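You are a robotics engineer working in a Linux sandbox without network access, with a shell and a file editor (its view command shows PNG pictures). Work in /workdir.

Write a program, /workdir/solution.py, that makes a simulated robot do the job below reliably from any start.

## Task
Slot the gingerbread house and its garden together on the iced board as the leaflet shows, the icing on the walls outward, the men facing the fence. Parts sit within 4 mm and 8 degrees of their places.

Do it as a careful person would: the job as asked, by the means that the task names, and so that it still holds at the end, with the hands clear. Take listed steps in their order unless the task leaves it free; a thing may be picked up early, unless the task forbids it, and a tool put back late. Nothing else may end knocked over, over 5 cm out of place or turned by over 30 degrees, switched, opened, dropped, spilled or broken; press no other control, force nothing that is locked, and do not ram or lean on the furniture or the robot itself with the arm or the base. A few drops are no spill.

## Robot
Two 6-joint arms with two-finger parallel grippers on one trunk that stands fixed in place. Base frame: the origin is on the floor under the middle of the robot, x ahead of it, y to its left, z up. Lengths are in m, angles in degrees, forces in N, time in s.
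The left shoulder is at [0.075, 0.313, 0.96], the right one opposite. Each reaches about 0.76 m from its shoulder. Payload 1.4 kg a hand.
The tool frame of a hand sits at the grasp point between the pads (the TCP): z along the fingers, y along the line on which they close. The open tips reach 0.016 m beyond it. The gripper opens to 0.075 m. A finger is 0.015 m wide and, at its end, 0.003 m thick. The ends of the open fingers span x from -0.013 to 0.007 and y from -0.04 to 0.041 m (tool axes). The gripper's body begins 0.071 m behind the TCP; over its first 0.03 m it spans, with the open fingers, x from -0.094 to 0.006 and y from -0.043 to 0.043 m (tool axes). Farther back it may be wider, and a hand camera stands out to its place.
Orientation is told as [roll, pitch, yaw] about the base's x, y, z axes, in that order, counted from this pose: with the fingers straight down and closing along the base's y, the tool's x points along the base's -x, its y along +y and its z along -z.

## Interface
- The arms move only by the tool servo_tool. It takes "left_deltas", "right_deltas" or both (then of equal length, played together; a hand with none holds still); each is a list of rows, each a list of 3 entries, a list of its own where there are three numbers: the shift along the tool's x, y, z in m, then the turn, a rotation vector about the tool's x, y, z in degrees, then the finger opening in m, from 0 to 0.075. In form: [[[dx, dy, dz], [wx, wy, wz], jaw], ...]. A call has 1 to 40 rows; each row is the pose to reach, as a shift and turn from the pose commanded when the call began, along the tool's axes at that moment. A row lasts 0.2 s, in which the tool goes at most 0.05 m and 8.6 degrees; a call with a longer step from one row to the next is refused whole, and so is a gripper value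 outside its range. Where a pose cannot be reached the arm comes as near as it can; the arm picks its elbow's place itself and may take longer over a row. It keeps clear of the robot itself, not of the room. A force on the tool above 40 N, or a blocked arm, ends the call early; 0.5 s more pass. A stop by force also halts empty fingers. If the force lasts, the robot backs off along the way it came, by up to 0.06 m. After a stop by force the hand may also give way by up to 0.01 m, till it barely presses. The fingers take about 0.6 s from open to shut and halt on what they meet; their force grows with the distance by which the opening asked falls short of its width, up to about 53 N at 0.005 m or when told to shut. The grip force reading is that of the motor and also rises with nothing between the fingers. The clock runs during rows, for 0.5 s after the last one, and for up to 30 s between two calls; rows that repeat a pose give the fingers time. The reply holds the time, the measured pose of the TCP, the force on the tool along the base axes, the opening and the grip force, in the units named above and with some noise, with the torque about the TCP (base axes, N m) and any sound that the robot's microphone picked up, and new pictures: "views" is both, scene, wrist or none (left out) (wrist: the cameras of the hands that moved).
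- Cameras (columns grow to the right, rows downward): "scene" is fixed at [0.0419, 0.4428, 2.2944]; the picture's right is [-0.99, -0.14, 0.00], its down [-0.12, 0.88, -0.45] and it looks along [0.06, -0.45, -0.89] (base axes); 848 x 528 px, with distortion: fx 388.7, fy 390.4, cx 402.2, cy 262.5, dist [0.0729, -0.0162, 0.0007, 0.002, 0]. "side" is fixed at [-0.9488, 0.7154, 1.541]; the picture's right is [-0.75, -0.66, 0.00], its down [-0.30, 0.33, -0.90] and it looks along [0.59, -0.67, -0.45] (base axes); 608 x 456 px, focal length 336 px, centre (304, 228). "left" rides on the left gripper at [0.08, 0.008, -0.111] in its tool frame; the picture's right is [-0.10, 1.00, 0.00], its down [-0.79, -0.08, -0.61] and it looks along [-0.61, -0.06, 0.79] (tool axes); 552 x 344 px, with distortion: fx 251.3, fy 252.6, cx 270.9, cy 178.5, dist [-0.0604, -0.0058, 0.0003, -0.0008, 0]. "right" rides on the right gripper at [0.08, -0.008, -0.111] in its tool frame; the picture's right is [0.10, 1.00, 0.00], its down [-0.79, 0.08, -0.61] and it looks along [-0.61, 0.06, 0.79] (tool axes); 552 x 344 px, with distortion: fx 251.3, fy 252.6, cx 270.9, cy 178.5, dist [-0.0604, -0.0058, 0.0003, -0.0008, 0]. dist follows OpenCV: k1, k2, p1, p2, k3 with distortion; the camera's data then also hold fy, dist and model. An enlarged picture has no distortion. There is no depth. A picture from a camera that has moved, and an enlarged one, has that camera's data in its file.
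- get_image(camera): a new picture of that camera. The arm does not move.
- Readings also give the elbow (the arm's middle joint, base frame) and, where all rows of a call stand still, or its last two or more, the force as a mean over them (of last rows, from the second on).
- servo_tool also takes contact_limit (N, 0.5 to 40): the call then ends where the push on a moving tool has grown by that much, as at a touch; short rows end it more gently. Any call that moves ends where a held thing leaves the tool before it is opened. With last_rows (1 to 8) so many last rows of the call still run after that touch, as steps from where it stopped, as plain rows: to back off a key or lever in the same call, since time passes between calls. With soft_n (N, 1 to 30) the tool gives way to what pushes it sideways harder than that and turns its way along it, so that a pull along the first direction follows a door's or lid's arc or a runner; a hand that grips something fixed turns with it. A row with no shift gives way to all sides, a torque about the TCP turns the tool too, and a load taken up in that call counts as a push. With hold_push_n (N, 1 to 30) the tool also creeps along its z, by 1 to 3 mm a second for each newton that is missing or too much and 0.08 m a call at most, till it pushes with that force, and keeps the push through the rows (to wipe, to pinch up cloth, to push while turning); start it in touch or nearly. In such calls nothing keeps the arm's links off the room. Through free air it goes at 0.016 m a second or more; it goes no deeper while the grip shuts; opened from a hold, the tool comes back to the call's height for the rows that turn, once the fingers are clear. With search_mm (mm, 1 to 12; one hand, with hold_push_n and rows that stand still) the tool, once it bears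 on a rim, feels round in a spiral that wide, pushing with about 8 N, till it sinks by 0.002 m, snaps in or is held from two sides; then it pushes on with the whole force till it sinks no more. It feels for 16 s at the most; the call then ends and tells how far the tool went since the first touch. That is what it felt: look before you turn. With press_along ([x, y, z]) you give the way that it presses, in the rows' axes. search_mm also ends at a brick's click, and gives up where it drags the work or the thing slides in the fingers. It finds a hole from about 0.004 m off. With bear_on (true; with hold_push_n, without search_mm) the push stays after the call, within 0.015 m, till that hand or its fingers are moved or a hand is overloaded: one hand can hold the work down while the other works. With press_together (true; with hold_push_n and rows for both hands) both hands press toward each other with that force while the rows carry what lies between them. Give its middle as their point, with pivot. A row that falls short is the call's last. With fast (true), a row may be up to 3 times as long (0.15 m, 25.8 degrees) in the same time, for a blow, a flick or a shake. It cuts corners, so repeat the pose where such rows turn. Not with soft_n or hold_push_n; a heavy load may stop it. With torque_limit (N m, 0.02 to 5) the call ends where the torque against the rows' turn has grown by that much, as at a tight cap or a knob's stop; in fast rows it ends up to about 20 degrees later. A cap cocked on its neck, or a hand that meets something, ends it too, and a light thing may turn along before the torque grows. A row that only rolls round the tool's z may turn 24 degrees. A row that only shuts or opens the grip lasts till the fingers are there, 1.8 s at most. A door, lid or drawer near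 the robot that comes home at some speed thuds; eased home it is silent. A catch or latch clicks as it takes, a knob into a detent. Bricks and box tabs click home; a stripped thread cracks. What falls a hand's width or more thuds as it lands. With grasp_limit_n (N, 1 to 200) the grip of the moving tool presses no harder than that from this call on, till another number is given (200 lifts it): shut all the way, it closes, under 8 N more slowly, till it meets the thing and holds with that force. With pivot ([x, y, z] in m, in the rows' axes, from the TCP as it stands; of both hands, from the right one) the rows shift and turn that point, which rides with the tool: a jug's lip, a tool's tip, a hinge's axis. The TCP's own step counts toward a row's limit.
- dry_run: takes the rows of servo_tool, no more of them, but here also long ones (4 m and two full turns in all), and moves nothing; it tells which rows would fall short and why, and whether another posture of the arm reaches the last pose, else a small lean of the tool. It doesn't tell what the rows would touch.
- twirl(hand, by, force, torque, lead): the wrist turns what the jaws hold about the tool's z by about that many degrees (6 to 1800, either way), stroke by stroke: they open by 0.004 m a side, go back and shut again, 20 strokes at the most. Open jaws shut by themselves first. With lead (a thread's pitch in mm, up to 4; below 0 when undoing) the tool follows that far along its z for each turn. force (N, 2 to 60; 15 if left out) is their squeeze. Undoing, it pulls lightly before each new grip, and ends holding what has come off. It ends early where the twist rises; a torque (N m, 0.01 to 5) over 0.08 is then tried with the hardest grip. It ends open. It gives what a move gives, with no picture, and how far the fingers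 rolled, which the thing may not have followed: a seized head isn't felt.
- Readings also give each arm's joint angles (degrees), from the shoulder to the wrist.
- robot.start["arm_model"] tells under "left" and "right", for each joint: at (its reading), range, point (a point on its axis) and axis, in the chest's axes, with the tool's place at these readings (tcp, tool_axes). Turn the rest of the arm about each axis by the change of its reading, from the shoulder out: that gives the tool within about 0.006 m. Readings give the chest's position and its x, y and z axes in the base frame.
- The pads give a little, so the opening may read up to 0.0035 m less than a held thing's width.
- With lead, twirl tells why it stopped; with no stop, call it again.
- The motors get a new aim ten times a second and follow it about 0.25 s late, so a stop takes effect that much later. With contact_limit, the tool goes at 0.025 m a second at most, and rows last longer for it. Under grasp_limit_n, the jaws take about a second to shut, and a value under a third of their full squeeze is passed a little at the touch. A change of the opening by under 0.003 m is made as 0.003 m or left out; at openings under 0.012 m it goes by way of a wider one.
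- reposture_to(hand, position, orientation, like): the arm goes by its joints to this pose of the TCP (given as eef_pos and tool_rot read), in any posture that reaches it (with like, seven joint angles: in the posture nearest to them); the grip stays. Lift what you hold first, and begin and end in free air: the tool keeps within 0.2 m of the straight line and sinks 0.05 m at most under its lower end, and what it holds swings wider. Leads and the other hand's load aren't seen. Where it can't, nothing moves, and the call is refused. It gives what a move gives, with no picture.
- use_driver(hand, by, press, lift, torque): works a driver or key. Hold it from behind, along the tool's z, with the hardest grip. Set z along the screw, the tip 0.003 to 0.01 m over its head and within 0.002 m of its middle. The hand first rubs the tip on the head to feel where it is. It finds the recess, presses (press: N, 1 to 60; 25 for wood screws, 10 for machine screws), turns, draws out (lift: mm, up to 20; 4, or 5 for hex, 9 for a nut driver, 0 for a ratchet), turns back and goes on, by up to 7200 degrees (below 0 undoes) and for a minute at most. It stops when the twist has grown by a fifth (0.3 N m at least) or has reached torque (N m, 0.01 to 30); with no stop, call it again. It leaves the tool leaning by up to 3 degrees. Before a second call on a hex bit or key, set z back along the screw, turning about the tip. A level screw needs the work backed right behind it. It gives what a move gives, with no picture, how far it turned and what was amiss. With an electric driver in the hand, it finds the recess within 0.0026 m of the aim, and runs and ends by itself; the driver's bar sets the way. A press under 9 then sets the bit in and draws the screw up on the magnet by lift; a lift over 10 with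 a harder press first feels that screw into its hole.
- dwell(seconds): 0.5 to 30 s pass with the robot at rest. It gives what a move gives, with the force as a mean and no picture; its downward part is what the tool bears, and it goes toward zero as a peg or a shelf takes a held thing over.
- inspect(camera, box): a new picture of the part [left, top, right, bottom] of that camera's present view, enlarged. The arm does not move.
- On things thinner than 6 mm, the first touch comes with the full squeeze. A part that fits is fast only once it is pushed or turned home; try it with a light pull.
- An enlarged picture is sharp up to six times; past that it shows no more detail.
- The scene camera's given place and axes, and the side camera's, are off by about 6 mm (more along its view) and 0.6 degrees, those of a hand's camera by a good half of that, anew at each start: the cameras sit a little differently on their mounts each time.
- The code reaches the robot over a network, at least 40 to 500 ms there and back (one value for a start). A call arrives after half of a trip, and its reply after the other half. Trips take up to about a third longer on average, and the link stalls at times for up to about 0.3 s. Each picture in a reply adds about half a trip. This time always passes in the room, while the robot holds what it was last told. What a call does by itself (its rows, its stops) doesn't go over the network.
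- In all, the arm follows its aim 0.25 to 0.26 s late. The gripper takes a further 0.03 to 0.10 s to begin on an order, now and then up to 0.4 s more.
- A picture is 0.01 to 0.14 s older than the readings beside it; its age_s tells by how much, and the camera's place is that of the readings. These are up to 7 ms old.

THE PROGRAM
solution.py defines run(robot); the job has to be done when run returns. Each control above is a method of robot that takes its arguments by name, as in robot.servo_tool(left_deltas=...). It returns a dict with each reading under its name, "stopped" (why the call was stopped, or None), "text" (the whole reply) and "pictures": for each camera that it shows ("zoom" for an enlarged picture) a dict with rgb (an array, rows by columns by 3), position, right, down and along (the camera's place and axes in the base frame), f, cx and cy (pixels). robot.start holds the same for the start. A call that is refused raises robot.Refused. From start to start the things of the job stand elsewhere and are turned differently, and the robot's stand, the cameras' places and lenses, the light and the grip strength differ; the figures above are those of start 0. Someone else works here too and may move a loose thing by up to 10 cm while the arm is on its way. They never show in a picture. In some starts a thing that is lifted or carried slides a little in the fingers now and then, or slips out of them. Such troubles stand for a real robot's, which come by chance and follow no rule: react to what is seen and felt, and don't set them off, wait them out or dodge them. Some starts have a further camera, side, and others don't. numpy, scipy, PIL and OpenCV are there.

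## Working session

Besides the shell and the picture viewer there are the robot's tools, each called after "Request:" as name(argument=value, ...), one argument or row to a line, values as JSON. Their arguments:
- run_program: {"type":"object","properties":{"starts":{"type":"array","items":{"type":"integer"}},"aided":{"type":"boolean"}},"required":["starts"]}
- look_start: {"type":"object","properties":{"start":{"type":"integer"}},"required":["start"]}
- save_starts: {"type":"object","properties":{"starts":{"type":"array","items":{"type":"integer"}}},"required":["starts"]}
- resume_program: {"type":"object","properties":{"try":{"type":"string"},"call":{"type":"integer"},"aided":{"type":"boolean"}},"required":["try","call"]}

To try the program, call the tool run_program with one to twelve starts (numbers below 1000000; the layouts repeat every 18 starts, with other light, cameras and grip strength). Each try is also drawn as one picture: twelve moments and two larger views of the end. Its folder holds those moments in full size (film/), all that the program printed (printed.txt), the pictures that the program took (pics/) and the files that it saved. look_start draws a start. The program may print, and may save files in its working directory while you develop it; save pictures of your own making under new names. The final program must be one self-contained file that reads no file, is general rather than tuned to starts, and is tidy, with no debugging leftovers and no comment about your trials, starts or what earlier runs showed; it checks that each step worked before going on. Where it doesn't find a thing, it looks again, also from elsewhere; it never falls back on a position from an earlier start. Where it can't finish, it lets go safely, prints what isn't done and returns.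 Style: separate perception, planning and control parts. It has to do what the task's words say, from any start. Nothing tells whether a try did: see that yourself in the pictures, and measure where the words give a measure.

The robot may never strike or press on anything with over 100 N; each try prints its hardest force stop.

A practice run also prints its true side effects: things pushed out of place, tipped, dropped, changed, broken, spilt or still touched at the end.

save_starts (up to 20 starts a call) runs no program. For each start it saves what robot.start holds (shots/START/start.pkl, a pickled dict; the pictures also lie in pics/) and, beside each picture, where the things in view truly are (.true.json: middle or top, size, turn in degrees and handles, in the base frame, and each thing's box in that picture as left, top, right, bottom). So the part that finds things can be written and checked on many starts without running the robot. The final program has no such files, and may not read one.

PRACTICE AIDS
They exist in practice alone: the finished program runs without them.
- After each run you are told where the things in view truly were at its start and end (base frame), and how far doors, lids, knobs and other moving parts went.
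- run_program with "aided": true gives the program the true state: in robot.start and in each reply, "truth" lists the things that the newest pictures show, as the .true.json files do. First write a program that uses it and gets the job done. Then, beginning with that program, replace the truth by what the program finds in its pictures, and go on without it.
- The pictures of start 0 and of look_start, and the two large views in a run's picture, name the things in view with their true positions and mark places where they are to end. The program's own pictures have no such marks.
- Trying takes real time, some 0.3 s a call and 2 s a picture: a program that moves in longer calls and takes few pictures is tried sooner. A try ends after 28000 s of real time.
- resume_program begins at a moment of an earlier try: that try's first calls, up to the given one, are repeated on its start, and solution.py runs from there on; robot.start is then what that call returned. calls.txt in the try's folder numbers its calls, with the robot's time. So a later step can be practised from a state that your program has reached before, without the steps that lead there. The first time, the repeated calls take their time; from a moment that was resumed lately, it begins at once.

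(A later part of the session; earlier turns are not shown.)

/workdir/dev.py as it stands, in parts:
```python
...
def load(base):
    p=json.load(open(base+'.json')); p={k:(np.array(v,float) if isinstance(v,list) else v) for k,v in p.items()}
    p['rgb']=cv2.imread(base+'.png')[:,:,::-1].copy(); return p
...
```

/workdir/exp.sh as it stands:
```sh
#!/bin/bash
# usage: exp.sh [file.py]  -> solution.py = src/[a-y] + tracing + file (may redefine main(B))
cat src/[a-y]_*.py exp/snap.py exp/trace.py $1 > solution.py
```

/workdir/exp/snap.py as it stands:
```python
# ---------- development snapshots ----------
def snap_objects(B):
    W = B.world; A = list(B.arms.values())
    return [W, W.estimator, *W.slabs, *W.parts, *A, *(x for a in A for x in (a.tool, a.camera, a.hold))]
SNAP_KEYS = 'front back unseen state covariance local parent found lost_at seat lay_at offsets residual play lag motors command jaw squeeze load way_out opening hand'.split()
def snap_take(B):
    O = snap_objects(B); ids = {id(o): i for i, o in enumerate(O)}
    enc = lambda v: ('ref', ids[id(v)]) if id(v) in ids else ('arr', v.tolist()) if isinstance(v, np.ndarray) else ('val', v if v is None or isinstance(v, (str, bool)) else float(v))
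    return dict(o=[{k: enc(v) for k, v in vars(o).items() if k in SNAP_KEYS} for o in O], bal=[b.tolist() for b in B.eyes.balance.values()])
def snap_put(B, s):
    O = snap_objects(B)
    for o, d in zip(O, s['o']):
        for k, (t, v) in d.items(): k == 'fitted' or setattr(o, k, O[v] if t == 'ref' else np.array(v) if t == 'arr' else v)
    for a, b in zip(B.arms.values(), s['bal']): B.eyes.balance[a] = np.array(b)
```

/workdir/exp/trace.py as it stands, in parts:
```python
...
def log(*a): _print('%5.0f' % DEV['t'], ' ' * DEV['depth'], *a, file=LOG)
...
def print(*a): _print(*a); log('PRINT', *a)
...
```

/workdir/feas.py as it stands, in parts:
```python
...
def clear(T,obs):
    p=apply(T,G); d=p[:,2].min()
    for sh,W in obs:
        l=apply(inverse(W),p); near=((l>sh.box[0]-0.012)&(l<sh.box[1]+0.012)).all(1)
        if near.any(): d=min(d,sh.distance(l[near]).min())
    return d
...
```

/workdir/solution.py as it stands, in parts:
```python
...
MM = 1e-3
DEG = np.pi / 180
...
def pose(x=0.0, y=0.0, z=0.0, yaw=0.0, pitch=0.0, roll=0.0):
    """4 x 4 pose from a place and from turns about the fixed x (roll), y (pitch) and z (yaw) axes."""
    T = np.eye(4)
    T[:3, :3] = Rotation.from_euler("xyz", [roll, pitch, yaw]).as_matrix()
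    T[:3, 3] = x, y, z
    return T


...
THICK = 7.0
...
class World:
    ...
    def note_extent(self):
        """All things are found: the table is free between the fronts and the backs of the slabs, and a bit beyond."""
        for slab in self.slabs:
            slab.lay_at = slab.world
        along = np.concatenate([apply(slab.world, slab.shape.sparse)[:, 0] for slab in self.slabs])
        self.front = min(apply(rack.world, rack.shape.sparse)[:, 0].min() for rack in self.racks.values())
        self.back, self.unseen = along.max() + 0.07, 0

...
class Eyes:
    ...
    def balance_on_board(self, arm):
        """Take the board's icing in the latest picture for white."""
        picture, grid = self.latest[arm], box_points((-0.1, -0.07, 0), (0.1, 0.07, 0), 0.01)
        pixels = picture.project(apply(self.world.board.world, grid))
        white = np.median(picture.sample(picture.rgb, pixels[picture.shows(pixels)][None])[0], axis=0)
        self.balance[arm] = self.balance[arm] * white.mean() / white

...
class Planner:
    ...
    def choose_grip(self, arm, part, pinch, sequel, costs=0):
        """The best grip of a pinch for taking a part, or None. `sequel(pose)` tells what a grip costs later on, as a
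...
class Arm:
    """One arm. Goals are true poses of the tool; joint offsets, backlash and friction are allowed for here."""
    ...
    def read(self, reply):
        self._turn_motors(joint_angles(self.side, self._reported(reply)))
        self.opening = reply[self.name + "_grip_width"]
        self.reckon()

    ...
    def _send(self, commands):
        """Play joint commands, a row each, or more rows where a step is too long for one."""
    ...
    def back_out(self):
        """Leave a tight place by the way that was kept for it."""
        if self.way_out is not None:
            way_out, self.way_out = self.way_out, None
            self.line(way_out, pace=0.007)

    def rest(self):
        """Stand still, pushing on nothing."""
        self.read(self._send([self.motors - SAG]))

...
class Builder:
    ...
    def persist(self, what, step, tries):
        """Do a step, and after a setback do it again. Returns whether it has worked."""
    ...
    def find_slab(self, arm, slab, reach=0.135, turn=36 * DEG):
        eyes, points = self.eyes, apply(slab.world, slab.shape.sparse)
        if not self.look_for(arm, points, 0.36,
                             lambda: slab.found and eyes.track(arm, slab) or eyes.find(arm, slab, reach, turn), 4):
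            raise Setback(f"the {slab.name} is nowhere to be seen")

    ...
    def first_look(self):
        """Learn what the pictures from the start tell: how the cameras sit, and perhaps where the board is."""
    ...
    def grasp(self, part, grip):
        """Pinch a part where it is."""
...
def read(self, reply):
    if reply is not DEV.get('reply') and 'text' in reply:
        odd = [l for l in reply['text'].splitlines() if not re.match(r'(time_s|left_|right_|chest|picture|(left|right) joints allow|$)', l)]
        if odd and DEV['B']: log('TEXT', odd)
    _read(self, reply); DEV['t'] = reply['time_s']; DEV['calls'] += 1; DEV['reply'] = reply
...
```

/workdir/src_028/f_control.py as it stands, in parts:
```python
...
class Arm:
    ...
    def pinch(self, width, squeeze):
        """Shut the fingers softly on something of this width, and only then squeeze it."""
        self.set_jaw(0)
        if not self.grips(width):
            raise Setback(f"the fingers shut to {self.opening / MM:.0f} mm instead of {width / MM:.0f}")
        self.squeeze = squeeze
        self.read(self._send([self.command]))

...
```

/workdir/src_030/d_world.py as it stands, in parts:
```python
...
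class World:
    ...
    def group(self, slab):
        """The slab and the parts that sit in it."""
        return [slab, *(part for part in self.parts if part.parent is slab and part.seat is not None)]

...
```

```bash
cd /workdir && awk '$1>=0' runs/030_start4/log.txt | grep -v -E '^ *[0-9]+ +(choose_view|push|line|track|set_jaw|> grasp|carry) ' | cut -c1-165 | head -120
```

```text
    0  find left board True 0.97,0.25,0.29,0.31 0.428 0.057 178.1 [ 0.  -0.4 -0.3 -0.5  0.1 -0. ] #1 (1.2s)
    0  find right board True 0.95,0.93,0.96,0.96 0.440 0.053 180.0 [-0.2 -0.5 -0.7 -1.8  1.4  0.1] #2 (0.6s)
   19  find left left rack True 0.86,0.83,0.86,0.21 0.520 0.377 -89.7 [-0.5  0.4 -1.2 -0.5 -0.1  1.3] #3 (1.0s)
   32  find right right rack True 0.91,0.40,0.27,0.53 0.486 -0.321 -92.9 [ 1.3 -0.1 -0.8 -1.7  1.   2.3] #4 (1.0s)
   32  > find left roof
   40    refit_loose left left roof True 0.77,0.76,0.58,0.59,0.34,0.77,0.58,0.76,0.42,0.52,0.76,0.59,0.58,0.59,0.35,0.76,0.77,0.57,0.56,0.72,0.77,0.76,0.58,0.59,0.35
   40   find_loose left left roof True  0.325 0.449 32.2 z0.763 #6 (19.6s)
   64   refit_loose left left roof True 0.91 mid [325.2 447.9 774.6] yaw 32 up [ -0.  -0. 100.] #7 
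   64  find left roof done (21.2s)
   64  > find right roof
   72    refit_loose right right roof True 0.70,0.46,0.67,0.43,0.27,0.67,0.70,0.41,0.33,0.46,0.68,0.70,0.46,0.25,0.41,0.68,0.70,0.45,0.44,0.55,0.68,0.54,0.70,0.25,0.
   72   find_loose right right roof True  0.290 -0.341 34.1 z0.763 #9 (18.8s)
   95   refit_loose right right roof True 0.91 mid [ 283.6 -339.   773.5] yaw 34 up [  0.1   0.2 100. ] #10 
   95  find right roof done (20.2s)
   95  > find ridge stick
   99    refit_loose right ridge stick True 0.84,0.86,0.65,0.73,0.41,0.94,0.91,0.97 mid [ 337.8 -201.1  768.1] yaw 73 up [ -0.  -0. 100.] #11 
   99   find_loose right ridge stick True  0.338 -0.201 73.1 z0.768 #12 (2.2s)
  105   refit_loose right ridge stick True 0.93 mid [ 337.6 -200.9  768. ] yaw 73 up [ -0.   0. 100.] #13 
  105  find ridge stick done (3.6s)
  105  > slide board
  105    from 0.440 0.061 179.8 to [368.   22.3]
  105   > carry ridge stick right rack
  105       grip right std score 9.6 lean 0 open 36
  111      refit_loose right ridge stick True 0.96 mid [ 335.5 -200.9  765.6] yaw 73 up [ -0.  -0. 100.] #14 
  125      shut  11.0 
  135     align right left ridge stick board True 0.86 hold [-1.4 0.0 -0.3 -0.0 0.0 0.1]  #15 #16 
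  142     align right ridge stick right rack True 0.74 hold [-1.4 -0.0 -0.3 -0.0 0.0 0.2]  #17  
  142    > work_home 
  150    work_home  True 
  150     set_straight  [0.8 0.0 0.1 0.1 0.4 -0.0] 
  154   choose_handle board right [ 0.  40.   8.2] lean -22 n 21 
  165  PRINT board: the fingers have met something
  167  > slide board
  167    from 0.440 0.064 -179.5 to [368.   24.4]
  167   choose_handle board right [ 0.  40.   8.2] lean -22 n 21 
  182   shut  64.1 
  222  slide board 0.370 0.025 -73.9 
  222  > carry door gable board
  222      grip left std score 14.9 lean 0 open 31
  232     refit_seated left door gable True 0.92 [-0.0 0.2 -0.0 0.1 0.0 -0.0]  
  246     shut  5.2 
  258    align left right door gable board True 0.74 hold [-0.6 0.7 -0.1 0.0 0.2 -0.1]  #18 #19 
  268    align left door gable board True 0.63 hold [-0.6 0.6 -0.1 0.7 0.2 0.4]  #20  
  268   > work_home 
  274    enter  True corner [-0.5 -2.4  9.5] aim [0. 0.] 
  276    allow_for_slide  True [-0.6 0.6 -0.1 0.7 0.2 0.4] 
  282    enter  True corner [ 0.2 -3.6  2.1] aim [2. 0.] 
  283   work_home  True 
  284    set_straight  [-0.5 -0.3 -0.0 0.2 0.2 0.5] 
  289  > verify door gable
  293   examine left door gable 0.60 [0.6 -11.4 -0.8 12.1 -0.5 -0.5] OFF #21 
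  299   examine left door gable 0.79 [0.9 -12.6 -0.9 10.6 -0.4 0.5] OFF #22 
  299      grip left std score 14.9 lean 5 open 31
  303     refit_seated left door gable True 0.63 [1.3 -1.0 0.2 10.4 -0.4 0.3]  
  316     shut  4.6 
  319    set_straight  [-0.1 -0.1 0.0 -0.2 -0.2 0.0] 
  328   examine left door gable 0.72 [-0.2 2.6 0.4 -2.7 0.1 -0.7] OFF #23 
  336   examine left door gable 0.77 [-0.1 4.1 -0.1 -2.0 -0.0 -0.4] OFF #24 
  336      grip left std score 15.3 lean 5 open 31
  341     refit_seated left door gable True 0.47 [-0.0 1.8 -0.1 -2.4 -0.0 -0.2]  
  354     shut  4.1 
  356    set_straight  [-0.3 -0.1 0.0 0.1 -0.0 -0.3] 
  365   examine left door gable 0.56 [0.1 14.0 -1.7 -14.5 0.6 2.8] OFF #25 
  370   examine left door gable 0.69 [0.1 15.5 -2.2 -13.0 -0.2 0.6] OFF #26 
  370  > carry window gable board
  370      grip right std score 7.9 lean 30 open 31
  379     refit_seated right window gable True 0.85 [-0.1 -0.1 -0.0 -0.1 -0.1 -0.1]  
  394     shut  5.8 
  408    align right left window gable board True 0.86 hold [-1.0 -0.5 2.2 0.6 0.3 0.2]  #27 #28 
  420    align right window gable board True 0.45 hold [-1.0 -0.5 2.2 0.5 0.3 0.2]  #29  
  420   > work_home 
  428    enter  True corner [-1.   1.7  8.5] aim [0. 0.] 
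  431    allow_for_slide  True [-1.0 -0.5 2.2 0.5 0.3 0.2] 
  438    enter  True corner [0.3 1.6 7. ] aim [2. 0.] 
  440    allow_for_slide  True [-1.0 -0.5 2.2 0.5 0.3 0.2] 
  447    enter  True corner [-4.   2.   5.6] aim [-2.  0.] 
  450    allow_for_slide  True [-1.0 -0.5 2.2 0.5 0.3 0.2] 
  450   work_home  False 
  450  PRINT window gable: it does not go in
  452  > carry window gable board
  461    align right left window gable board True 0.86 hold [-0.6 -0.5 2.3 0.3 -6.2 0.1]  #30 #31 
  471    align right window gable board True 0.69 hold [-0.6 -0.4 2.3 -0.2 -6.2 -0.1]  #32  
  471   > work_home 
  479    enter  False corner [-1.1 -2.1 10.1] aim [0. 0.] 
  482    allow_for_slide  True [-0.6 -0.4 2.3 -0.2 -6.2 -0.1] 
  490    enter  False corner [ 0.2 -2.2 10.5] aim [2. 0.] 
  492    allow_for_slide  True [-0.6 -0.4 2.3 -0.2 -6.2 -0.1] 
  499    enter  True corner [-3.5 -1.   2.2] aim [-2.  0.] 
  500   work_home  True 
  504    set_straight  [-0.8 0.7 -0.6 -0.1 -0.3 -0.1] 
  508  > verify window gable
  512   examine right window gable 0.83 [0.6 -0.2 -0.6 0.5 0.1 0.7] sits #33 
  512  > carry left wall board
  512      grip left face6 score 4.0 lean 0 open 31
  551     refit_seated left left wall True 0.89 [0.0 0.1 -0.1 0.2 0.0 -0.0]  
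  564     shut  5.2 
  564   > hand_over left
  574    align left right left wall board True 0.67 hold [1.0 0.5 1.5 -0.2 -0.1 -0.3] [0.1 0.6 -0.1 -13.3 0.2 -0.2] [0.4 0.1 -0.1 0.2 0.2 -0.1] #34 #35 (0.7s)
  574    choose_meeting left right face7 score -12.0 lean 0 open 31 (2.7s)
  591    refit_held right left wall 0.56 res [1.4 1.2 -0.5 0.1 -0.4 -0.2] #36 
  606    shut  4.9 
  611   hand_over left done (4.0s)
  611   > hand_over right
  622    align right left left wall board True 0.68 hold [-1.8 0.4 -0.1 -0.2 0.4 0.1] [-0.2 0.8 0.2 -11.1 0.0 0.2] [0.1 -0.0 -0.2 0.0 0.2 0.1] #37 #38 (0.7s)
  622    choose_meeting right left face6 score -8.0 lean 0 open 31 (3.2s)
  640    refit_held left left wall 0.65 res [-1.8 -1.8 -2.3 -0.4 0.2 -0.1] #39 
  653    shut  4.9 
  658   hand_over right done (4.5s)
  658   > hand_over left
  670    align left right left wall board True 0.81 hold [1.0 -0.3 -0.5 0.2 -0.8 2.2] [-0.2 0.8 0.2 -11.1 0.0 0.2] [0.1 0.1 -0.1 0.1 0.2 -0.1] #40 #41 (0.6s)
  670    choose_meeting left right face7 score -12.0 lean 0 open 31 (2.7s)
  687    refit_held right left wall 0.89 res [1.3 1.4 0.6 -0.2 -0.0 0.5] #42 
  701    shut  4.6 
  706   hand_over left done (3.9s)
  706   > hand_over right
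  718    align right left left wall board True 0.79 hold [0.7 -1.2 0.0 0.9 0.2 0.7] [-0.0 0.7 0.1 -11.4 0.1 0.0] [0.1 -0.1 -0.1 -0.1 0.1 0.2] #43 #44 
  718    choose_meeting right left face6 score -9.2 lean 10 open 31 (3.0s)
  734    refit_held left left wall 0.49 res [0.1 -1.5 -1.0 -0.4 0.3 -0.0] #45 
  748    shut  4.6 
  753   hand_over right done (4.1s)
```

```bash
cd /workdir && cat > exp/dents.py <<'EOF'
import sys,re,glob
for d in sorted(sum((glob.glob('runs/%s_start*'%r) for r in sys.argv[1:]),[])):
    cur=None; seq={}
    for l in open(d+'/log.txt'):
        m=re.search(r'> grasp (.*)$',l) or re.search(r'> (?:carry|verify|pick) (.*?)(?: board| left rack| right rack)?$',l)
        if m: cur=m.group(1).strip()
        if '> slide' in l: cur='slab'
        m=re.search(r' shut +([\d.]+)',l)
        if m and cur!='slab': seq.setdefault(cur,[]).append(m.group(1))
    print(d[5:],' '.join('%s:%s'%(''.join(w[0] for w in k.split())+k.split()[-1][1],'/'.join(v)) for k,v in seq.items()))
EOF
python exp/dents.py 027 028 030; head -c 1500 runs/030_start4/calls.txt
```

```text
027_start12 
027_start14 
027_start17 
027_start3 
027_start6 
027_start9 
028_start11 
028_start13 
028_start16 
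028_start2 
028_start5 
028_start7 
030_start13 rst:11.2/5.8/11.2 dga:5.4/5.4/5.4/5.4 wga:6.4/6.1 lwa:5.8 rwa:5.8/5.4/5.4 do:6.1 lro:19.5 rro:19.8 str:6.4 ttr:5.8/5.8/5.8 lma:5.8 rma:5.8 lfe:5.4 rfe:5.4 lpo:11.2 rpo:10.9
030_start14 dga:5.2/4.6 wga:5.4/5.0 lwa:5.3 rwa:5.5 do:5.7 lro:19.5 rro:19.6
030_start17 rst:10.9/5.9/10.9 dga:5.9/5.9/5.9/5.5 wga:5.9 lwa:5.5 rwa:6.2 do:5.5 lro:19.5 rro:19.9 str:5.9 ttr:5.5 lma:5.9 rma:5.5 lfe:5.1 rfe:5.5 lpo:10.9 rpo:10.9
030_start2 rst:11.3/64.0 dga:5.1/4.3/4.1/3.8 wga:5.4 lwa:5.1/5.1/4.6/4.3/4.3/4.1/3.8/3.5/3.5/3.5 rwa:4.6/4.3/4.1 do:4.3 lro:19.4
030_start4 rst:11.0 dga:5.2/4.6/4.1 wga:5.8 lwa:5.2/4.9/4.9/4.6/4.6/4.6/4.6/4.6/4.3/4.3/4.3/4.3/4.3/4.3/4.3/4.3/4.3/4.1/4.1/4.1/4.1/4.1/4.1/4.1/4.1/4.1/4.3/4.1/4.1/4.1/4.1/4.1/4.1/3.8/4.1
030_start8 rst:11.0/37.1/11.0 dga:4.9 wga:4.6 lwa:6.1 rwa:4.9 do:5.2 lro:19.7 rro:19.1 str:5.2 ttr:5.5 lma:5.2 rma:4.9 lfe:5.2 rfe:3.8/3.5/3.5 lpo:11.0 rpo:11.0
1 6.3 s reposture_to
2 10.3 s servo_tool
3 11.5 s reposture_to
4 15.4 s servo_tool
5 15.7 s get_image
6 18.7 s servo_tool
7 18.9 s get_image
8 24.0 s servo_tool
9 28.4 s servo_tool
10 28.6 s get_image
11 32.5 s servo_tool
12 32.7 s get_image
13 37.8 s servo_tool
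14 40.0 s servo_tool
15 40.2 s get_image
16 59.9 s inspect
17 64.4 s servo_tool
18 64.6 s get_image
19 65.1 s inspect
20 69.5 s servo_tool
21 72.0 s servo_tool
22 72.3 s get_image
23 90.6 s inspect
24 91.2 s inspect
25 91.8 s inspect
26 94.8 s servo_tool
27 95.0 s get_image
28 95.4 s inspect
29 98.8 s servo_tool
30 99.0 s get_image
31 101.2 s inspect
32 101.7 s inspect
33 102.2 s inspect
34 105.3 s servo_tool
35 105.5 s get_image
36 106.0 s inspect
37 111.2 s servo_tool
38 111.5 s get_image
39 111.9 s inspect
40 113.6 s servo_tool
41 114.9 s servo_tool
42 116.2 s servo_tool
43 117.5 s servo_tool
44 118.4 s servo_tool
45 121.0 s servo_tool
46 121.9 s servo_tool
47 122.8 s servo_tool
48 123.8 s servo_tool
49 124.7 s servo_tool
50 127.1 s servo_tool
51 131.1 s servo_tool
52 134.6 s servo_tool
53 134.9 s get_image
54 135.3 s get_image
55 135.7 s inspect
56 139.3 s servo_tool
57 142.5 s servo_tool
58 142.8 s get_image
59 144.3 s servo_tool
60 145.7 s servo_tool
61 147.0 s servo_tool
62 148.4 s servo_tool
63 149.7 s servo_tool
64 150.6 s servo_tool
65 151.8 s servo_tool
66 153.7 s servo_tool
67 157.9 s servo_tool
68 158.2 s get_image
69 159.7 s servo_tool
70 160.8 s servo_tool
71 162.0 s servo_tool
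72 163.5 s servo_tool
73 
```

```bash
cd /workdir && grep -h -m3 -E 'pinch|shut|grip' runs/028_start5/log.txt | head; for d in runs/027_start* runs/028_start*; do echo $d $(grep -E ' (pinch|shut) ' $d/log.txt | awk '{print $3}' | tr '\n' ' '); done; grep -E ' set_jaw | shut ' runs/030_start2/log.txt | awk '{print $1,$2,$3}' | tr '\n' ';' | cut -c1-2500
```

```text
   55     choose_grip right ridge stick score 6.9 lean 0 open 36 (1.4s)
   75     pinch  11.4 
  131   pinch  64.0 
runs/027_start12 64.2 4.9 4.9 4.9 4.9 4.9 19.4 19.8 11.0 5.3 5.3 6.1 5.7 4.9 5.3 11.0 11.0
runs/027_start14 64.1 6.0 6.0 5.7 5.3 5.4 19.6 19.6 11.2 5.0 5.8 5.3 5.3 5.8 5.2 11.2 11.1
runs/027_start17 10.9 5.9 5.9 37.1 5.9 6.2 6.2 5.9 6.2 5.5 19.5 19.9 19.5 19.5 10.9 5.5 5.5 6.6 5.5 5.1 5.5 11.3 10.9 46.4 46.4
runs/027_start3 11.3 64.1 5.8 5.8 6.0 5.5 5.5 19.7 19.7 10.8 6.0 6.7 5.5 5.8 6.0 5.5 11.0 11.0
runs/027_start6 11.0 5.5 19.8 5.5 64.0 5.7 5.5 5.3 5.7 5.5 5.5 5.5 19.5 19.5 11.0 6.5 5.5 5.5 6.5 5.5 5.5 11.0 11.0 46.5 46.5
runs/027_start9 64.1 5.9 5.9 5.3 5.9 6.2 19.6 19.6 10.9 6.2 6.4 5.6 5.9 5.6 5.6 11.2 10.9
runs/028_start11 11.0 5.3 5.3 64.2 5.3 5.3 5.3 4.6 5.3 4.9 5.3 19.8 19.8 11.0 11.0 5.3 5.3 5.3 5.3 4.9 4.6 11.0 11.0 46.7 46.7
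runs/028_start13 5.8 6.1 64.0 6.1 6.1 6.4 19.5 19.5 5.4 5.8 5.8 5.8 6.1 5.4 11.2 10.9 11.2
runs/028_start16 10.8 5.9 64.0 5.7 6.2 5.7 6.4 5.3 19.8 19.8 11.0 5.5 5.5 5.5 5.7 5.3 5.9 11.0 11.0
runs/028_start2 64.0 5.1 5.1 5.4 5.1 5.4 5.1 19.4 19.7 5.4 5.4 5.4 5.7 4.3 5.1 11.1 10.8
runs/028_start5 11.4 64.0 5.3 5.4 5.4 6.5 5.3 6.5 5.8 19.5 19.6 10.9 5.0 5.6 5.6 5.4 5.6 5.6 11.2 11.1
runs/028_start7 11.2 63.9 5.2 5.9 5.2 5.6 4.9 19.4 19.6 11.2 5.2 5.8 5.2 5.2 4.7 4.9 5.2 11.0 11.2
132 set_jaw 7.0;136 shut 5.1;144 set_jaw 27.0;166 set_jaw 11.6;170 shut 11.3;299 set_jaw 36.2;322 set_jaw 64.5;326 shut 64.0;340 set_jaw 69.1;357 set_jaw 5.4;360 shut 5.1;402 set_jaw 31.3;427 set_jaw 4.6;430 shut 4.3;435 set_jaw 31.3;464 set_jaw 5.7;468 shut 5.4;526 set_jaw 31.3;560 set_jaw 6.7;564 shut 5.1;619 set_jaw 31.1;658 set_jaw 5.4;662 shut 5.1;700 set_jaw 4.9;704 shut 4.6;706 set_jaw 30.5;753 set_jaw 4.6;757 shut 4.3;759 set_jaw 30.5;804 set_jaw 4.6;807 shut 4.3;810 set_jaw 31.1;854 set_jaw 4.3;857 shut 4.1;860 set_jaw 31.3;926 set_jaw 23.2;968 set_jaw 3.8;972 shut 3.8;978 set_jaw 15.9;1373 set_jaw 3.8;1376 shut 3.5;1420 set_jaw 3.8;1424 shut 3.5;1426 set_jaw 31.6;1472 set_jaw 3.5;1476 shut 3.5;1478 set_jaw 31.6;1602 set_jaw 16.5;1641 set_jaw 4.3;1644 shut 4.1;1648 set_jaw 31.1;1688 set_jaw 5.1;1691 shut 4.6;1731 set_jaw 4.6;1734 shut 4.3;1736 set_jaw 31.3;1785 set_jaw 4.3;1788 shut 4.1;1790 set_jaw 31.1;1846 set_jaw 16.2;1891 set_jaw 4.3;1894 shut 3.8;1898 set_jaw 30.8;1922 set_jaw 4.9;1924 shut 4.3;1951 set_jaw 31.3;1975 set_jaw 19.4;1978 shut 19.4;2325 set_jaw 29.4;
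```

```bash
cd /workdir && for d in runs/030_start* runs/029_start*; do echo $d $(grep -E ' set_jaw | shut ' $d/log.txt | awk '$2=="shut"{if($3<8)printf "%s>%s ",p,$3}{p=$3}' | cut -c1-330); done; python - <<'EOF'
import json,glob
t=json.load(open(sorted(glob.glob('shots/4/pics/*left*.true.json'))[0]))
t=t if isinstance(t,list) else t.get('things',t)
for x in list(t)[:6]: print(str(x)[:260])
EOF
ls runs | grep -E '^02[3-6]' | tr '\n' ' '
```

```text
runs/030_start13 6.1>5.8 6.4>6.1 6.7>5.4 5.8>5.4 5.8>5.4 5.8>5.4 6.4>6.4 6.4>6.1 6.1>5.8 5.8>5.8 5.8>5.4 5.8>5.4 6.1>6.1 6.4>6.4 7.0>5.8 5.8>5.8 5.8>5.8 7.0>5.8 5.8>5.8 5.8>5.4 5.8>5.4
runs/030_start14 5.5>5.2 5.5>4.6 5.6>5.4 5.6>5.3 5.1>5.0 5.8>5.5 6.0>5.7
runs/030_start17 5.9>5.9 6.6>5.5 6.6>5.9 5.9>5.9 5.9>5.9 6.6>5.9 5.5>5.5 5.9>5.5 6.2>6.2 5.5>5.5 5.9>5.9 7.0>5.5 5.9>5.9 5.9>5.5 5.1>5.1 5.9>5.5
runs/030_start2 7.0>5.1 5.4>5.1 4.6>4.3 5.7>5.4 6.7>5.1 5.4>5.1 4.9>4.6 4.6>4.3 4.6>4.3 4.3>4.1 3.8>3.8 3.8>3.5 3.8>3.5 3.5>3.5 4.3>4.1 5.1>4.6 4.6>4.3 4.3>4.1 4.3>3.8 4.9>4.3
runs/030_start4 5.5>5.2 5.5>4.6 4.3>4.1 6.1>5.8 6.7>5.2 4.9>4.9 4.9>4.9 4.6>4.6 4.9>4.6 4.9>4.6 4.6>4.6 4.6>4.6 4.6>4.3 4.9>4.3 4.6>4.3 4.6>4.3 4.6>4.3 4.6>4.3 4.3>4.3 4.6>4.3 4.6>4.3 4.1>4.1 4.3>4.1 4.3>4.1 4.3>4.1 4.3>4.1 4.6>4.1 4.3>4.1 4.3>4.1 4.3>4.1 4.6>4.3 4.3>4.1 4.3>4.1 4.1>4.1 4.1>4.1 4.3>4.1 4.1>4.1 4.1>3.8 4.1>4.1
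runs/030_start8 4.9>4.6 5.5>5.2 5.2>4.9 6.7>4.6 6.1>6.1 6.7>4.9 5.5>5.2 5.5>5.2 6.7>5.5 6.7>5.2 6.7>4.9 5.5>5.2 3.8>3.8 3.5>3.5 3.8>3.5
runs/029_start0 5.9>5.9 6.3>6.3 7.0>5.6 5.9>5.9 5.9>5.6 5.9>5.9 5.9>5.9 6.3>6.3 5.6>5.6 5.9>5.6 6.7>5.2 5.6>5.2 4.8>4.8 4.8>4.8 5.6>5.6
runs/029_start1 5.9>5.9 6.3>5.9 5.9>5.6 7.0>5.9 6.3>6.3 5.9>5.9 5.9>5.9 5.9>5.9
runs/029_start12 5.7>5.3 6.8>4.6 4.2>4.2 5.3>4.9
runs/029_start3 6.0>6.0 6.0>5.8 6.0>5.8 6.0>5.8 6.0>5.8 6.0>5.8
runs/029_start4 6.4>6.4 6.7>5.5 5.5>5.5 6.1>5.8 6.7>5.5
runs/029_start9 6.2>5.9 5.6>5.3 6.7>5.6 5.9>5.6
{'name': 'iced cake board', 'centre': [0.428, 0.06, 0.752], 'size': [0.29, 0.23, 0.024], 'yaw': 180.0, 'tilt': 0, 'foot_top_z': [0.74, 0.764], 'box': [58, 31, 252, 207]}
{'name': 'door gable', 'centre': [0.514, 0.375, 0.807], 'size': [0.112, 0.007, 0.125], 'yaw': -90.0, 'tilt': 0, 'foot_top_z': [0.745, 0.87], 'box': [327, 166, 405, 201]}
{'name': 'window gable', 'centre': [0.474, -0.327, 0.807], 'size': [0.112, 0.007, 0.125], 'yaw': -92.0, 'tilt': 0, 'foot_top_z': [0.745, 0.87], 'box': [-52, 174, 20, 223]}
{'name': 'gingerbread wall', 'centre': [0.454, 0.375, 0.781], 'size': [0.104, 0.007, 0.072], 'yaw': -90.0, 'tilt': 0, 'foot_top_z': [0.745, 0.817], 'box': [331, 135, 412, 165]}
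{'name': 'gingerbread wall', 'centre': [0.414, -0.324, 0.781], 'size': [0.104, 0.007, 0.072], 'yaw': -92.0, 'tilt': 0, 'foot_top_z': [0.745, 0.817], 'box': [-59, 148, -2, 174]}
{'name': 'gingerbread door', 'centre': [0.399, 0.305, 0.774], 'size': [0.025, 0.007, 0.057], 'yaw': -90.0, 'tilt': 0, 'foot_top_z': [0.745, 0.802], 'box': [314, 109, 336, 128]}
023_start1 023_start14 024_start1 024_start14 024_start20 024_start22 024_start28 024_start32 025_start14 025_start22 025_start28 026_start14 026_start22 026_start28 
```

```bash
cd /workdir && for d in runs/025_start14 runs/025_start28 runs/026_start22; do echo == $d; cut -c1-260 $d/printed.txt | head -14; done; ls exp
```

```text
== runs/025_start14
door gable (6.7) 8:6.7 (5.4) 6:5.4 (5.4) 10:5.3 (5.4) 10:5.3 (5.4) 15:5.2 (5.4) 16:5.2 (5.4) 15:5.2 (5.4) 15:5.2 (5.4) 20:5.1 (5.4) 25:5.0 (5.3) 30:5.0 (5.4) 30:5.0 (5.3) 8:5.3
right man (5.9) 5:5.9 (5.5) 7:5.5 (5.1) 11:5.0 (5.1) 15:5.0 (5.1) 15:4.4 (4.2) 15:4.1 (4.0) 20:4.0 (4.0) 22:4.0 (4.2) 25:3.9 (3.9) 30:3.5 (3.9) 7:3.9
left roof (19.9) 6:19.9 (19.9) 10:19.5 (19.7) 10:19.4 (19.5) 14:19.0 (19.5) 13:19.0 (19.5) 16:18.9 (19.4) 18:18.6 (19.4) 4:19.4
t 315 calls 260 real 518 cpu 20 fitted: 0000000000000000
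== runs/025_start28
door gable (5.3) 5:5.3 (5.3) 8:5.3 (5.3) 7:5.3 (5.3) 7:5.3 (5.3) 16:5.0 (5.3) 16:5.0 (5.3) 15:5.0 (5.3) 16:5.0 (5.3) 21:5.0 (5.3) 21:5.0 (5.3) 26:5.0 (5.0) 30:4.7 (4.3) 7:4.3
right man (5.3) 6:5.3 (5.3) 7:5.3 (5.3) 11:5.3 (5.3) 16:5.3 (5.3) 16:5.3 (5.3) 15:5.3 (5.3) 21:5.0 (5.3) 20:5.0 (5.3) 26:5.0 (5.3) 26:5.0 (5.3) 7:5.3
left roof (20.1) 5:20.1 (20.1) 10:19.5 (19.8) 10:19.5 (19.8) 14:19.2 (19.8) 14:19.2 (19.8) 15:19.2 (19.8) 20:19.2 (20.1) 4:20.1
t 415 calls 262 real 714 cpu 21 fitted: 0000000000000000
== runs/026_start22
door gable A 5:6.5/14 4.5:5.3/6 4:5.3/9 4:5.3/13 3.5:5.0/14 3.5:5.0/15 3.5:5.0/16 3:4.7/13 3:4.7/8 3:4.7/8 2.5:4.0/13 2.5:4.0/12 2:4.0/11 2:4.0/11 5:4.3/0
right man A 5:4.0/59 4.5:4.0/0 4:4.0/0 4:4.0/1 3.5:3.7/6 3.5:3.7/6 3.5:4.0/0 3:2.8/59 3:3.4/3 3:3.7/0 2.5:2.8/59 2.5:3.4/10 2:3.4/12 2:3.4/13 5:4.3/0
window gable B 5:6.2/8 4.5:6.2/11 4:6.2/17 4:5.9/17 3.5:5.6/17 3.5:5.6/16 3.5:5.3/18 3:5.3/16 3:5.3/17 3:5.3/16 2.5:5.3/22 2.5:5.3/22 2:5.3/22 2:5.3/22 5:3.4/59
left man C 5:6.8/12 4.5:6.5/22 4:6.5/24 4:6.5/26 3.5:5.6/16 3.5:5.6/18 3.5:5.6/20 3:5.6/20 3:5.6/20 3:5.6/20 2.5:5.6/20 2.5:5.6/22 2:5.6/20 2:5.6/17 5:5.9/7
t 354 calls 176 real 512 cpu 19 fitted: 0000000000000000
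chk.py
clear.py
dents.py
drop.py
e1.py
e2.py
e3.py
e4.py
e5.py
e6.py
feas2.py
ins.py
keep.py
off.py
rect.py
seg.sh
sim.py
simdrop.py
simlean.py
snap.py
trace.py
yaws.py
```

```bash
cd /workdir && cat > exp/e7.py <<'EOF'

def main(B):
    w = B.world
    B.first_look()
    for hand, arm in B.arms.items():
        B.find_slab(arm, w.board, 0.18, np.pi); B.eyes.balance_on_board(arm)
        rack = w.racks[hand]
        if not rack.found: rack.local = pose(0.53, 0.35 * arm.side, w.table + rack.height, -90 * DEG)
        B.find_slab(arm, rack, 0.15)
    w.note_extent()
    out = []
    def say(arm): out.append('%.1f/%.0f' % (arm.opening / MM, DEV['reply'][arm.name + '_grasp_force']))
    def touch(arm, limit):
        arm.rest(); arm.jaw, arm.squeeze = 0.0, limit
        for _ in range(6):
            before = arm.opening; arm.read(arm._send([arm.command]))
            if arm.opening < 0.009 and abs(arm.opening - before) < 0.0003: break
        out.append('T%g=' % limit); say(arm)
    def squeeze(arm, f):
        arm.squeeze = f; arm.read(arm._send([arm.command])); out.append('%g:' % f); say(arm)
    def release(arm, limit):
        arm.jaw, arm.squeeze = 0.018, limit
        for _ in range(4):
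            arm.read(arm._send([arm.command]))
            if arm.opening > 0.015: break
    def ramp(t):
        def f(arm):
            touch(arm, t)
            for s in (7, 9, 11, 13, 15, 17, 20): squeeze(arm, s)
            release(arm, t); touch(arm, t)
        return f
    def cycles(t, s=None):
        def f(arm):
            for _ in range(5):
                touch(arm, t)
                if s: squeeze(arm, s)
                release(arm, t)
        return f
    variants = [ramp(1), cycles(3), ramp(3), cycles(1), cycles(3, 12), cycles(5), cycles(2, 10), cycles(2, 14), cycles(1, 16), ramp(2), cycles(7)]
    parts = [p for p in w.parts if p.kind.pinch.width == THICK * MM]
    for part, v in zip(parts, variants):
        def take(self, part, grip):
            v(self); release(self, 3); self.jaw = grip.opening
        Arm.take = take
        out.clear()
        def step():
            arm = B.arms[part.hand]
            B.grasp(part, B.planner.choose_grip(arm, part, part.kind.pinch, lambda g: (0,))); arm.back_out()
        B.persist(part.name, step, 1)
        log('DENT', part.name, ' '.join(out).replace('= ', '=').replace(': ', ':'))
EOF
./exp.sh exp/e7.py && python -c "import ast;ast.parse(open('solution.py').read())"
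```

```text
(no output)
```

Request:
run_program(
  starts=[4,14,3],
)

```text
start 4: the program ran to its end; ended at 512 s after 332 calls; force stops 0; side effects: none; picture: runs/031_start4/film.png
truly, at the start (base frame, m): iced cake board middle [0.428, 0.06, 0.752], turned 180.0 degrees; door gable middle [0.514, 0.375, 0.807], turned -90.0 degrees; window gable middle [0.474, -0.327, 0.807], turned -92.0 degrees; gingerbread wall middle [0.454, 0.375, 0.781], turned -90.0 degrees; gingerbread wall middle [0.414, -0.324, 0.781], turned -92.0 degrees; gingerbread door middle [0.399, 0.305, 0.774], turned -90.0 degrees; short tree biscuit middle [0.514, 0.26, 0.779], turned -90.0 degrees; tall tree biscuit middle [0.479, -0.212, 0.788], turned -92.0 degrees; gingerbread man middle [0.454, 0.26, 0.784], turned -90.0 degrees; gingerbread man middle [0.42, -0.209, 0.784], turned -92.0 degrees; gingerbread fence middle [0.399, 0.39, 0.768], turned -90.0 degrees; gingerbread fence middle [0.359, -0.337, 0.768], turned -92.0 degrees; short peppermint stick middle [0.399, 0.24, 0.775], turned -90.0 degrees; short peppermint stick middle [0.365, -0.187, 0.775], turned -92.0 degrees; gingerbread roof middle [0.315, 0.446, 0.769], turned 33.0 degrees; gingerbread roof middle [0.27, -0.34, 0.769], turned 34.0 degrees
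truly, at the end (base frame, m): iced cake board middle [0.428, 0.06, 0.752], turned 180.0 degrees; door gable middle [0.526, 0.375, 0.806], turned -90.0 degrees; window gable middle [0.475, -0.327, 0.807], turned -93.0 degrees; gingerbread wall middle [0.445, 0.375, 0.78], turned -90.0 degrees; gingerbread wall middle [0.415, -0.324, 0.781], turned -93.0 degrees; gingerbread door middle [0.4, 0.305, 0.774], turned -90.0 degrees; short tree biscuit middle [0.514, 0.26, 0.779], turned -90.0 degrees; tall tree biscuit middle [0.479, -0.212, 0.788], turned -92.0 degrees; gingerbread man middle [0.454, 0.26, 0.784], turned -90.0 degrees; gingerbread man middle [0.421, -0.21, 0.784], turned -93.0 degrees; gingerbread fence middle [0.399, 0.39, 0.768], turned -90.0 degrees; gingerbread fence middle [0.359, -0.337, 0.768], turned -92.0 degrees; short peppermint stick middle [0.399, 0.24, 0.775], turned -90.0 degrees; short peppermint stick middle [0.366, -0.187, 0.775], turned -92.0 degrees; gingerbread roof middle [0.314, 0.446, 0.769], turned 33.0 degrees; gingerbread roof middle [0.27, -0.34, 0.769], turned 34.0 degrees
t 512 calls 319 real 614 cpu 17 fitted: 0000000000000000

start 14: the program ran to its end; ended at 456 s after 325 calls; force stops 0; side effects: house tree a broken; picture: runs/031_start14/film.png
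truly, at the start (base frame, m): iced cake board middle [0.376, -0.021, 0.752], turned -82.0 degrees; door gable middle [0.464, 0.325, 0.807], turned -90.0 degrees; window gable middle [0.464, -0.365, 0.807], turned -90.0 degrees; gingerbread wall middle [0.404, 0.325, 0.781], turned -90.0 degrees; gingerbread wall middle [0.404, -0.365, 0.781], turned -90.0 degrees; gingerbread door middle [0.349, 0.255, 0.774], turned -90.0 degrees; short tree biscuit middle [0.464, 0.21, 0.779], turned -90.0 degrees; tall tree biscuit middle [0.464, -0.25, 0.788], turned -90.0 degrees; gingerbread man middle [0.404, 0.21, 0.784], turned -90.0 degrees; gingerbread man middle [0.404, -0.25, 0.784], turned -90.0 degrees; gingerbread fence middle [0.349, 0.34, 0.768], turned -90.0 degrees; gingerbread fence middle [0.349, -0.38, 0.768], turned -90.0 degrees; short peppermint stick middle [0.349, 0.19, 0.775], turned -90.0 degrees; short peppermint stick middle [0.349, -0.23, 0.775], turned -90.0 degrees; gingerbread roof middle [0.274, 0.325, 0.769], turned -90.0 degrees; gingerbread roof middle [0.245, -0.411, 0.769], turned 136.0 degrees
truly, at the end (base frame, m): iced cake board middle [0.376, -0.021, 0.752], turned -82.0 degrees; door gable middle [0.465, 0.325, 0.807], turned -90.0 degrees; window gable middle [0.465, -0.365, 0.807], turned -90.0 degrees; gingerbread wall middle [0.405, 0.325, 0.781], turned -90.0 degrees; gingerbread wall middle [0.404, -0.365, 0.781], turned -90.0 degrees; gingerbread door middle [0.35, 0.255, 0.774], turned -90.0 degrees; short tree biscuit middle [0.464, 0.21, 0.779], turned -90.0 degrees; tall tree biscuit middle [0.466, -0.25, 0.788], turned -91.0 degrees; gingerbread man middle [0.405, 0.21, 0.784], turned -90.0 degrees; gingerbread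 man middle [0.405, -0.25, 0.784], turned -90.0 degrees; gingerbread fence middle [0.349, 0.34, 0.768], turned -90.0 degrees; gingerbread fence middle [0.35, -0.38, 0.768], turned -90.0 degrees; short peppermint stick middle [0.349, 0.19, 0.775], turned -90.0 degrees; short peppermint stick middle [0.349, -0.23, 0.775], turned -90.0 degrees; gingerbread roof middle [0.274, 0.325, 0.769], turned -90.0 degrees; gingerbread roof middle [0.245, -0.411, 0.769], turned 136.0 degrees
t 456 calls 312 real 559 cpu 17 fitted: 0000000000000000

start 3: the program ran to its end; ended at 481 s after 330 calls; force stops 0; side effects: none; picture: runs/031_start3/film.png
truly, at the start (base frame, m): iced cake board middle [0.433, -0.01, 0.752], turned -93.0 degrees; door gable middle [0.514, 0.325, 0.807], turned -90.0 degrees; window gable middle [0.51, -0.367, 0.807], turned -88.0 degrees; gingerbread wall middle [0.454, 0.325, 0.781], turned -90.0 degrees; gingerbread wall middle [0.45, -0.368, 0.781], turned -88.0 degrees; gingerbread door middle [0.399, 0.255, 0.774], turned -90.0 degrees; short tree biscuit middle [0.514, 0.21, 0.779], turned -90.0 degrees; tall tree biscuit middle [0.507, -0.252, 0.788], turned -88.0 degrees; gingerbread man middle [0.454, 0.21, 0.784], turned -90.0 degrees; gingerbread man middle [0.447, -0.253, 0.784], turned -88.0 degrees; gingerbread fence middle [0.399, 0.34, 0.768], turned -90.0 degrees; gingerbread fence middle [0.395, -0.385, 0.768], turned -88.0 degrees; short peppermint stick middle [0.399, 0.19, 0.775], turned -90.0 degrees; short peppermint stick middle [0.391, -0.235, 0.775], turned -88.0 degrees; gingerbread roof middle [0.321, 0.281, 0.769], turned -168.0 degrees; gingerbread roof middle [0.32, -0.372, 0.769],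 turned -88.0 degrees
truly, at the end (base frame, m): iced cake board middle [0.433, -0.01, 0.752], turned -93.0 degrees; door gable middle [0.525, 0.325, 0.807], turned -90.0 degrees; window gable middle [0.51, -0.367, 0.807], turned -88.0 degrees; gingerbread wall middle [0.455, 0.325, 0.781], turned -90.0 degrees; gingerbread wall middle [0.442, -0.368, 0.78], turned -88.0 degrees; gingerbread door middle [0.4, 0.255, 0.774], turned -90.0 degrees; short tree biscuit middle [0.515, 0.211, 0.779], turned -90.0 degrees; tall tree biscuit middle [0.507, -0.252, 0.788], turned -88.0 degrees; gingerbread man middle [0.446, 0.21, 0.783], turned -90.0 degrees; gingerbread man middle [0.447, -0.253, 0.784], turned -88.0 degrees; gingerbread fence middle [0.4, 0.34, 0.768], turned -90.0 degrees; gingerbread fence middle [0.396, -0.385, 0.768], turned -89.0 degrees; short peppermint stick middle [0.399, 0.19, 0.775], turned -90.0 degrees; short peppermint stick middle [0.392, -0.235, 0.775], turned -88.0 degrees; gingerbread roof middle [0.321, 0.281, 0.769], turned -168.0 degrees; gingerbread roof middle [0.32, -0.372, 0.769], turned -88.0 degrees
t 481 calls 317 real 617 cpu 21 fitted: 0000000000000000
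```

```bash
cd /workdir; for s in 4 14 3; do echo == $s; grep -E 'DENT|PRINT' runs/031_start$s/log.txt | cut -c13-200; done
```

```text
== 4
door gable T1=5.8/6 7:5.8/6 9:5.8/6 11:5.8/11 13:5.8/11 15:5.8/12 17:5.5/16 20:5.5/18 T1=5.8/5
window gable T3=7.0/5 T3=6.7/6 T3=6.7/7 T3=6.7/7 T3=5.8/7
left wall T3=4.6/7 7:4.6/6 9:4.6/6 11:4.6/6 13:4.6/11 15:4.6/10 17:4.3/17 20:4.3/17 T3=4.6/7
right wall T1=5.5/6 T1=5.5/6 T1=5.5/6 T1=5.2/6 T1=5.2/6
door T3=5.8/6 12:5.5/11 T3=5.8/4 12:4.9/12 T3=4.9/7 12:4.9/8 T3=4.6/8 12:4.6/7 T3=4.3/8 12:4.3/8
short tree T5=6.4/8 T5=6.4/7 T5=6.4/7 T5=5.5/6 T5=4.9/6
tall tree T2=6.1/6 10:6.1/6 T2=6.1/6 10:6.1/7 T2=6.1/6 10:6.1/6 T2=5.2/6 10:5.2/6 T2=4.6/6 10:4.6/6
left man T2=5.8/6 14:5.8/11 T2=6.1/3 14:5.8/13 T2=5.8/4 14:5.2/12 T2=5.5/7 14:5.2/11 T2=5.5/7 14:5.2/11
right man T1=6.4/20 16:6.4/20 T1=6.1/5 16:5.8/16 T1=6.1/2 16:4.9/14 T1=4.6/7 16:4.3/16 T1=4.6/6 16:4.3/16
left fence T2=5.8/6 7:5.8/6 9:5.8/5 11:5.5/11 13:5.5/11 15:5.5/11 17:5.5/16 20:5.5/17 T2=5.5/6
right fence T7=6.7/11 T7=6.7/9 T7=5.8/7 T7=5.2/6 T7=5.2/9
 t 512 calls 319 real 614 cpu 17 fitted: 0000000000000000
== 14
door gable T1=5.8/5 7:5.8/5 9:5.8/5 11:5.7/10 13:5.7/10 15:5.6/15 17:5.6/16 20:5.4/21 T1=5.1/5
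window gable T3=6.5/20 T3=5.7/4 T3=5.0/6 T3=4.8/6 T3=4.5/6
left wall T3=5.6/6 7:5.6/6 9:5.6/7 11:5.4/10 13:5.4/10 15:5.3/15 17:5.3/15 20:5.1/21 T3=5.0/6
right wall T1=5.7/5 T1=5.5/6 T1=5.6/3 T1=5.7/2 T1=5.7/2
door T3=4.5/7 12:4.3/10 T3=4.5/6 12:4.3/10 T3=4.5/6 12:4.3/10 T3=4.5/6 12:4.3/10 T3=4.5/7 12:4.3/10
short tree T5=6.0/5 T5=5.0/4 T5=4.2/7 T5=3.9/7 T5=3.9/8
tall tree T2=5.6/6 10:5.6/6 T2=5.7/3 10:5.0/10 T2=5.0/6 10:5.0/6 T2=4.7/6 10:4.7/6 T2=4.4/6 10:4.3/10
left man T2=6.6/17 14:6.6/18 T2=5.7/6 14:5.5/15 T2=5.8/4 14:5.0/15 T2=4.8/6 14:4.6/16 T2=4.6/6 14:4.4/15
right man T1=6.0/5 16:5.9/15 T1=6.2/2 16:5.0/14 T1=4.6/6 16:4.4/15 T1=4.6/5 16:4.4/15 T1=4.6/6 16:4.4/15
left fence T2=6.0/24 7:6.0/25 9:6.0/24 11:6.0/24 13:6.0/24 15:6.0/24 17:6.0/24 20:6.0/25 T2=6.2/6
right fence T7=6.2/7 T7=5.2/4 T7=4.7/7 T7=4.2/7 T7=4.0/18
 t 456 calls 312 real 559 cpu 17 fitted: 0000000000000000
== 3
door gable T1=7.0/3 7:6.0/7 9:6.0/7 11:6.0/7 13:6.0/11 15:6.0/12 17:5.8/17 20:5.8/17 T1=6.0/6
window gable T3=7.0/5 T3=6.2/6 T3=6.2/6 T3=6.0/7 T3=5.5/6
left wall T3=5.8/7 7:5.8/7 9:5.8/7 11:5.8/7 13:5.5/10 15:5.5/10 17:5.5/16 20:5.5/16 T3=5.5/7
right wall T1=5.8/6 T1=5.8/3 T1=5.8/2 T1=5.0/6 T1=5.0/6
door T3=5.8/6 12:5.8/10 T3=5.8/7 12:5.8/11 T3=5.8/6 12:5.5/10 T3=5.8/4 12:5.0/12 T3=5.3/6 12:5.0/11
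short tree T5=6.2/8 T5=6.2/8 T5=6.2/9 T5=6.2/8 T5=6.2/7
tall tree T2=6.0/7 10:6.0/6 T2=5.8/6 10:5.8/7 T2=5.8/3 10:5.3/12 T2=5.5/6 10:5.5/7 T2=5.5/6 10:5.5/6
left man T2=6.0/31 14:6.0/31 T2=6.2/6 14:6.2/11 T2=5.8/7 14:5.5/10 T2=5.8/3 14:5.3/12 T2=5.5/6 14:5.3/11
right man T1=6.0/6 16:6.0/17 T1=6.2/2 16:5.5/18 T1=5.8/4 16:5.3/18 T1=5.5/6 16:5.5/16 T1=5.5/6 16:5.5/16
left fence T2=6.2/29 7:6.2/29 9:6.2/30 11:6.2/30 13:6.2/30 15:6.2/30 17:6.2/29 20:6.2/29 T2=6.2/6
right fence T7=6.7/11 T7=5.8/6 T7=5.8/8 T7=5.0/6 T7=5.0/8
 t 481 calls 317 real 617 cpu 21 fitted: 0000000000000000
```

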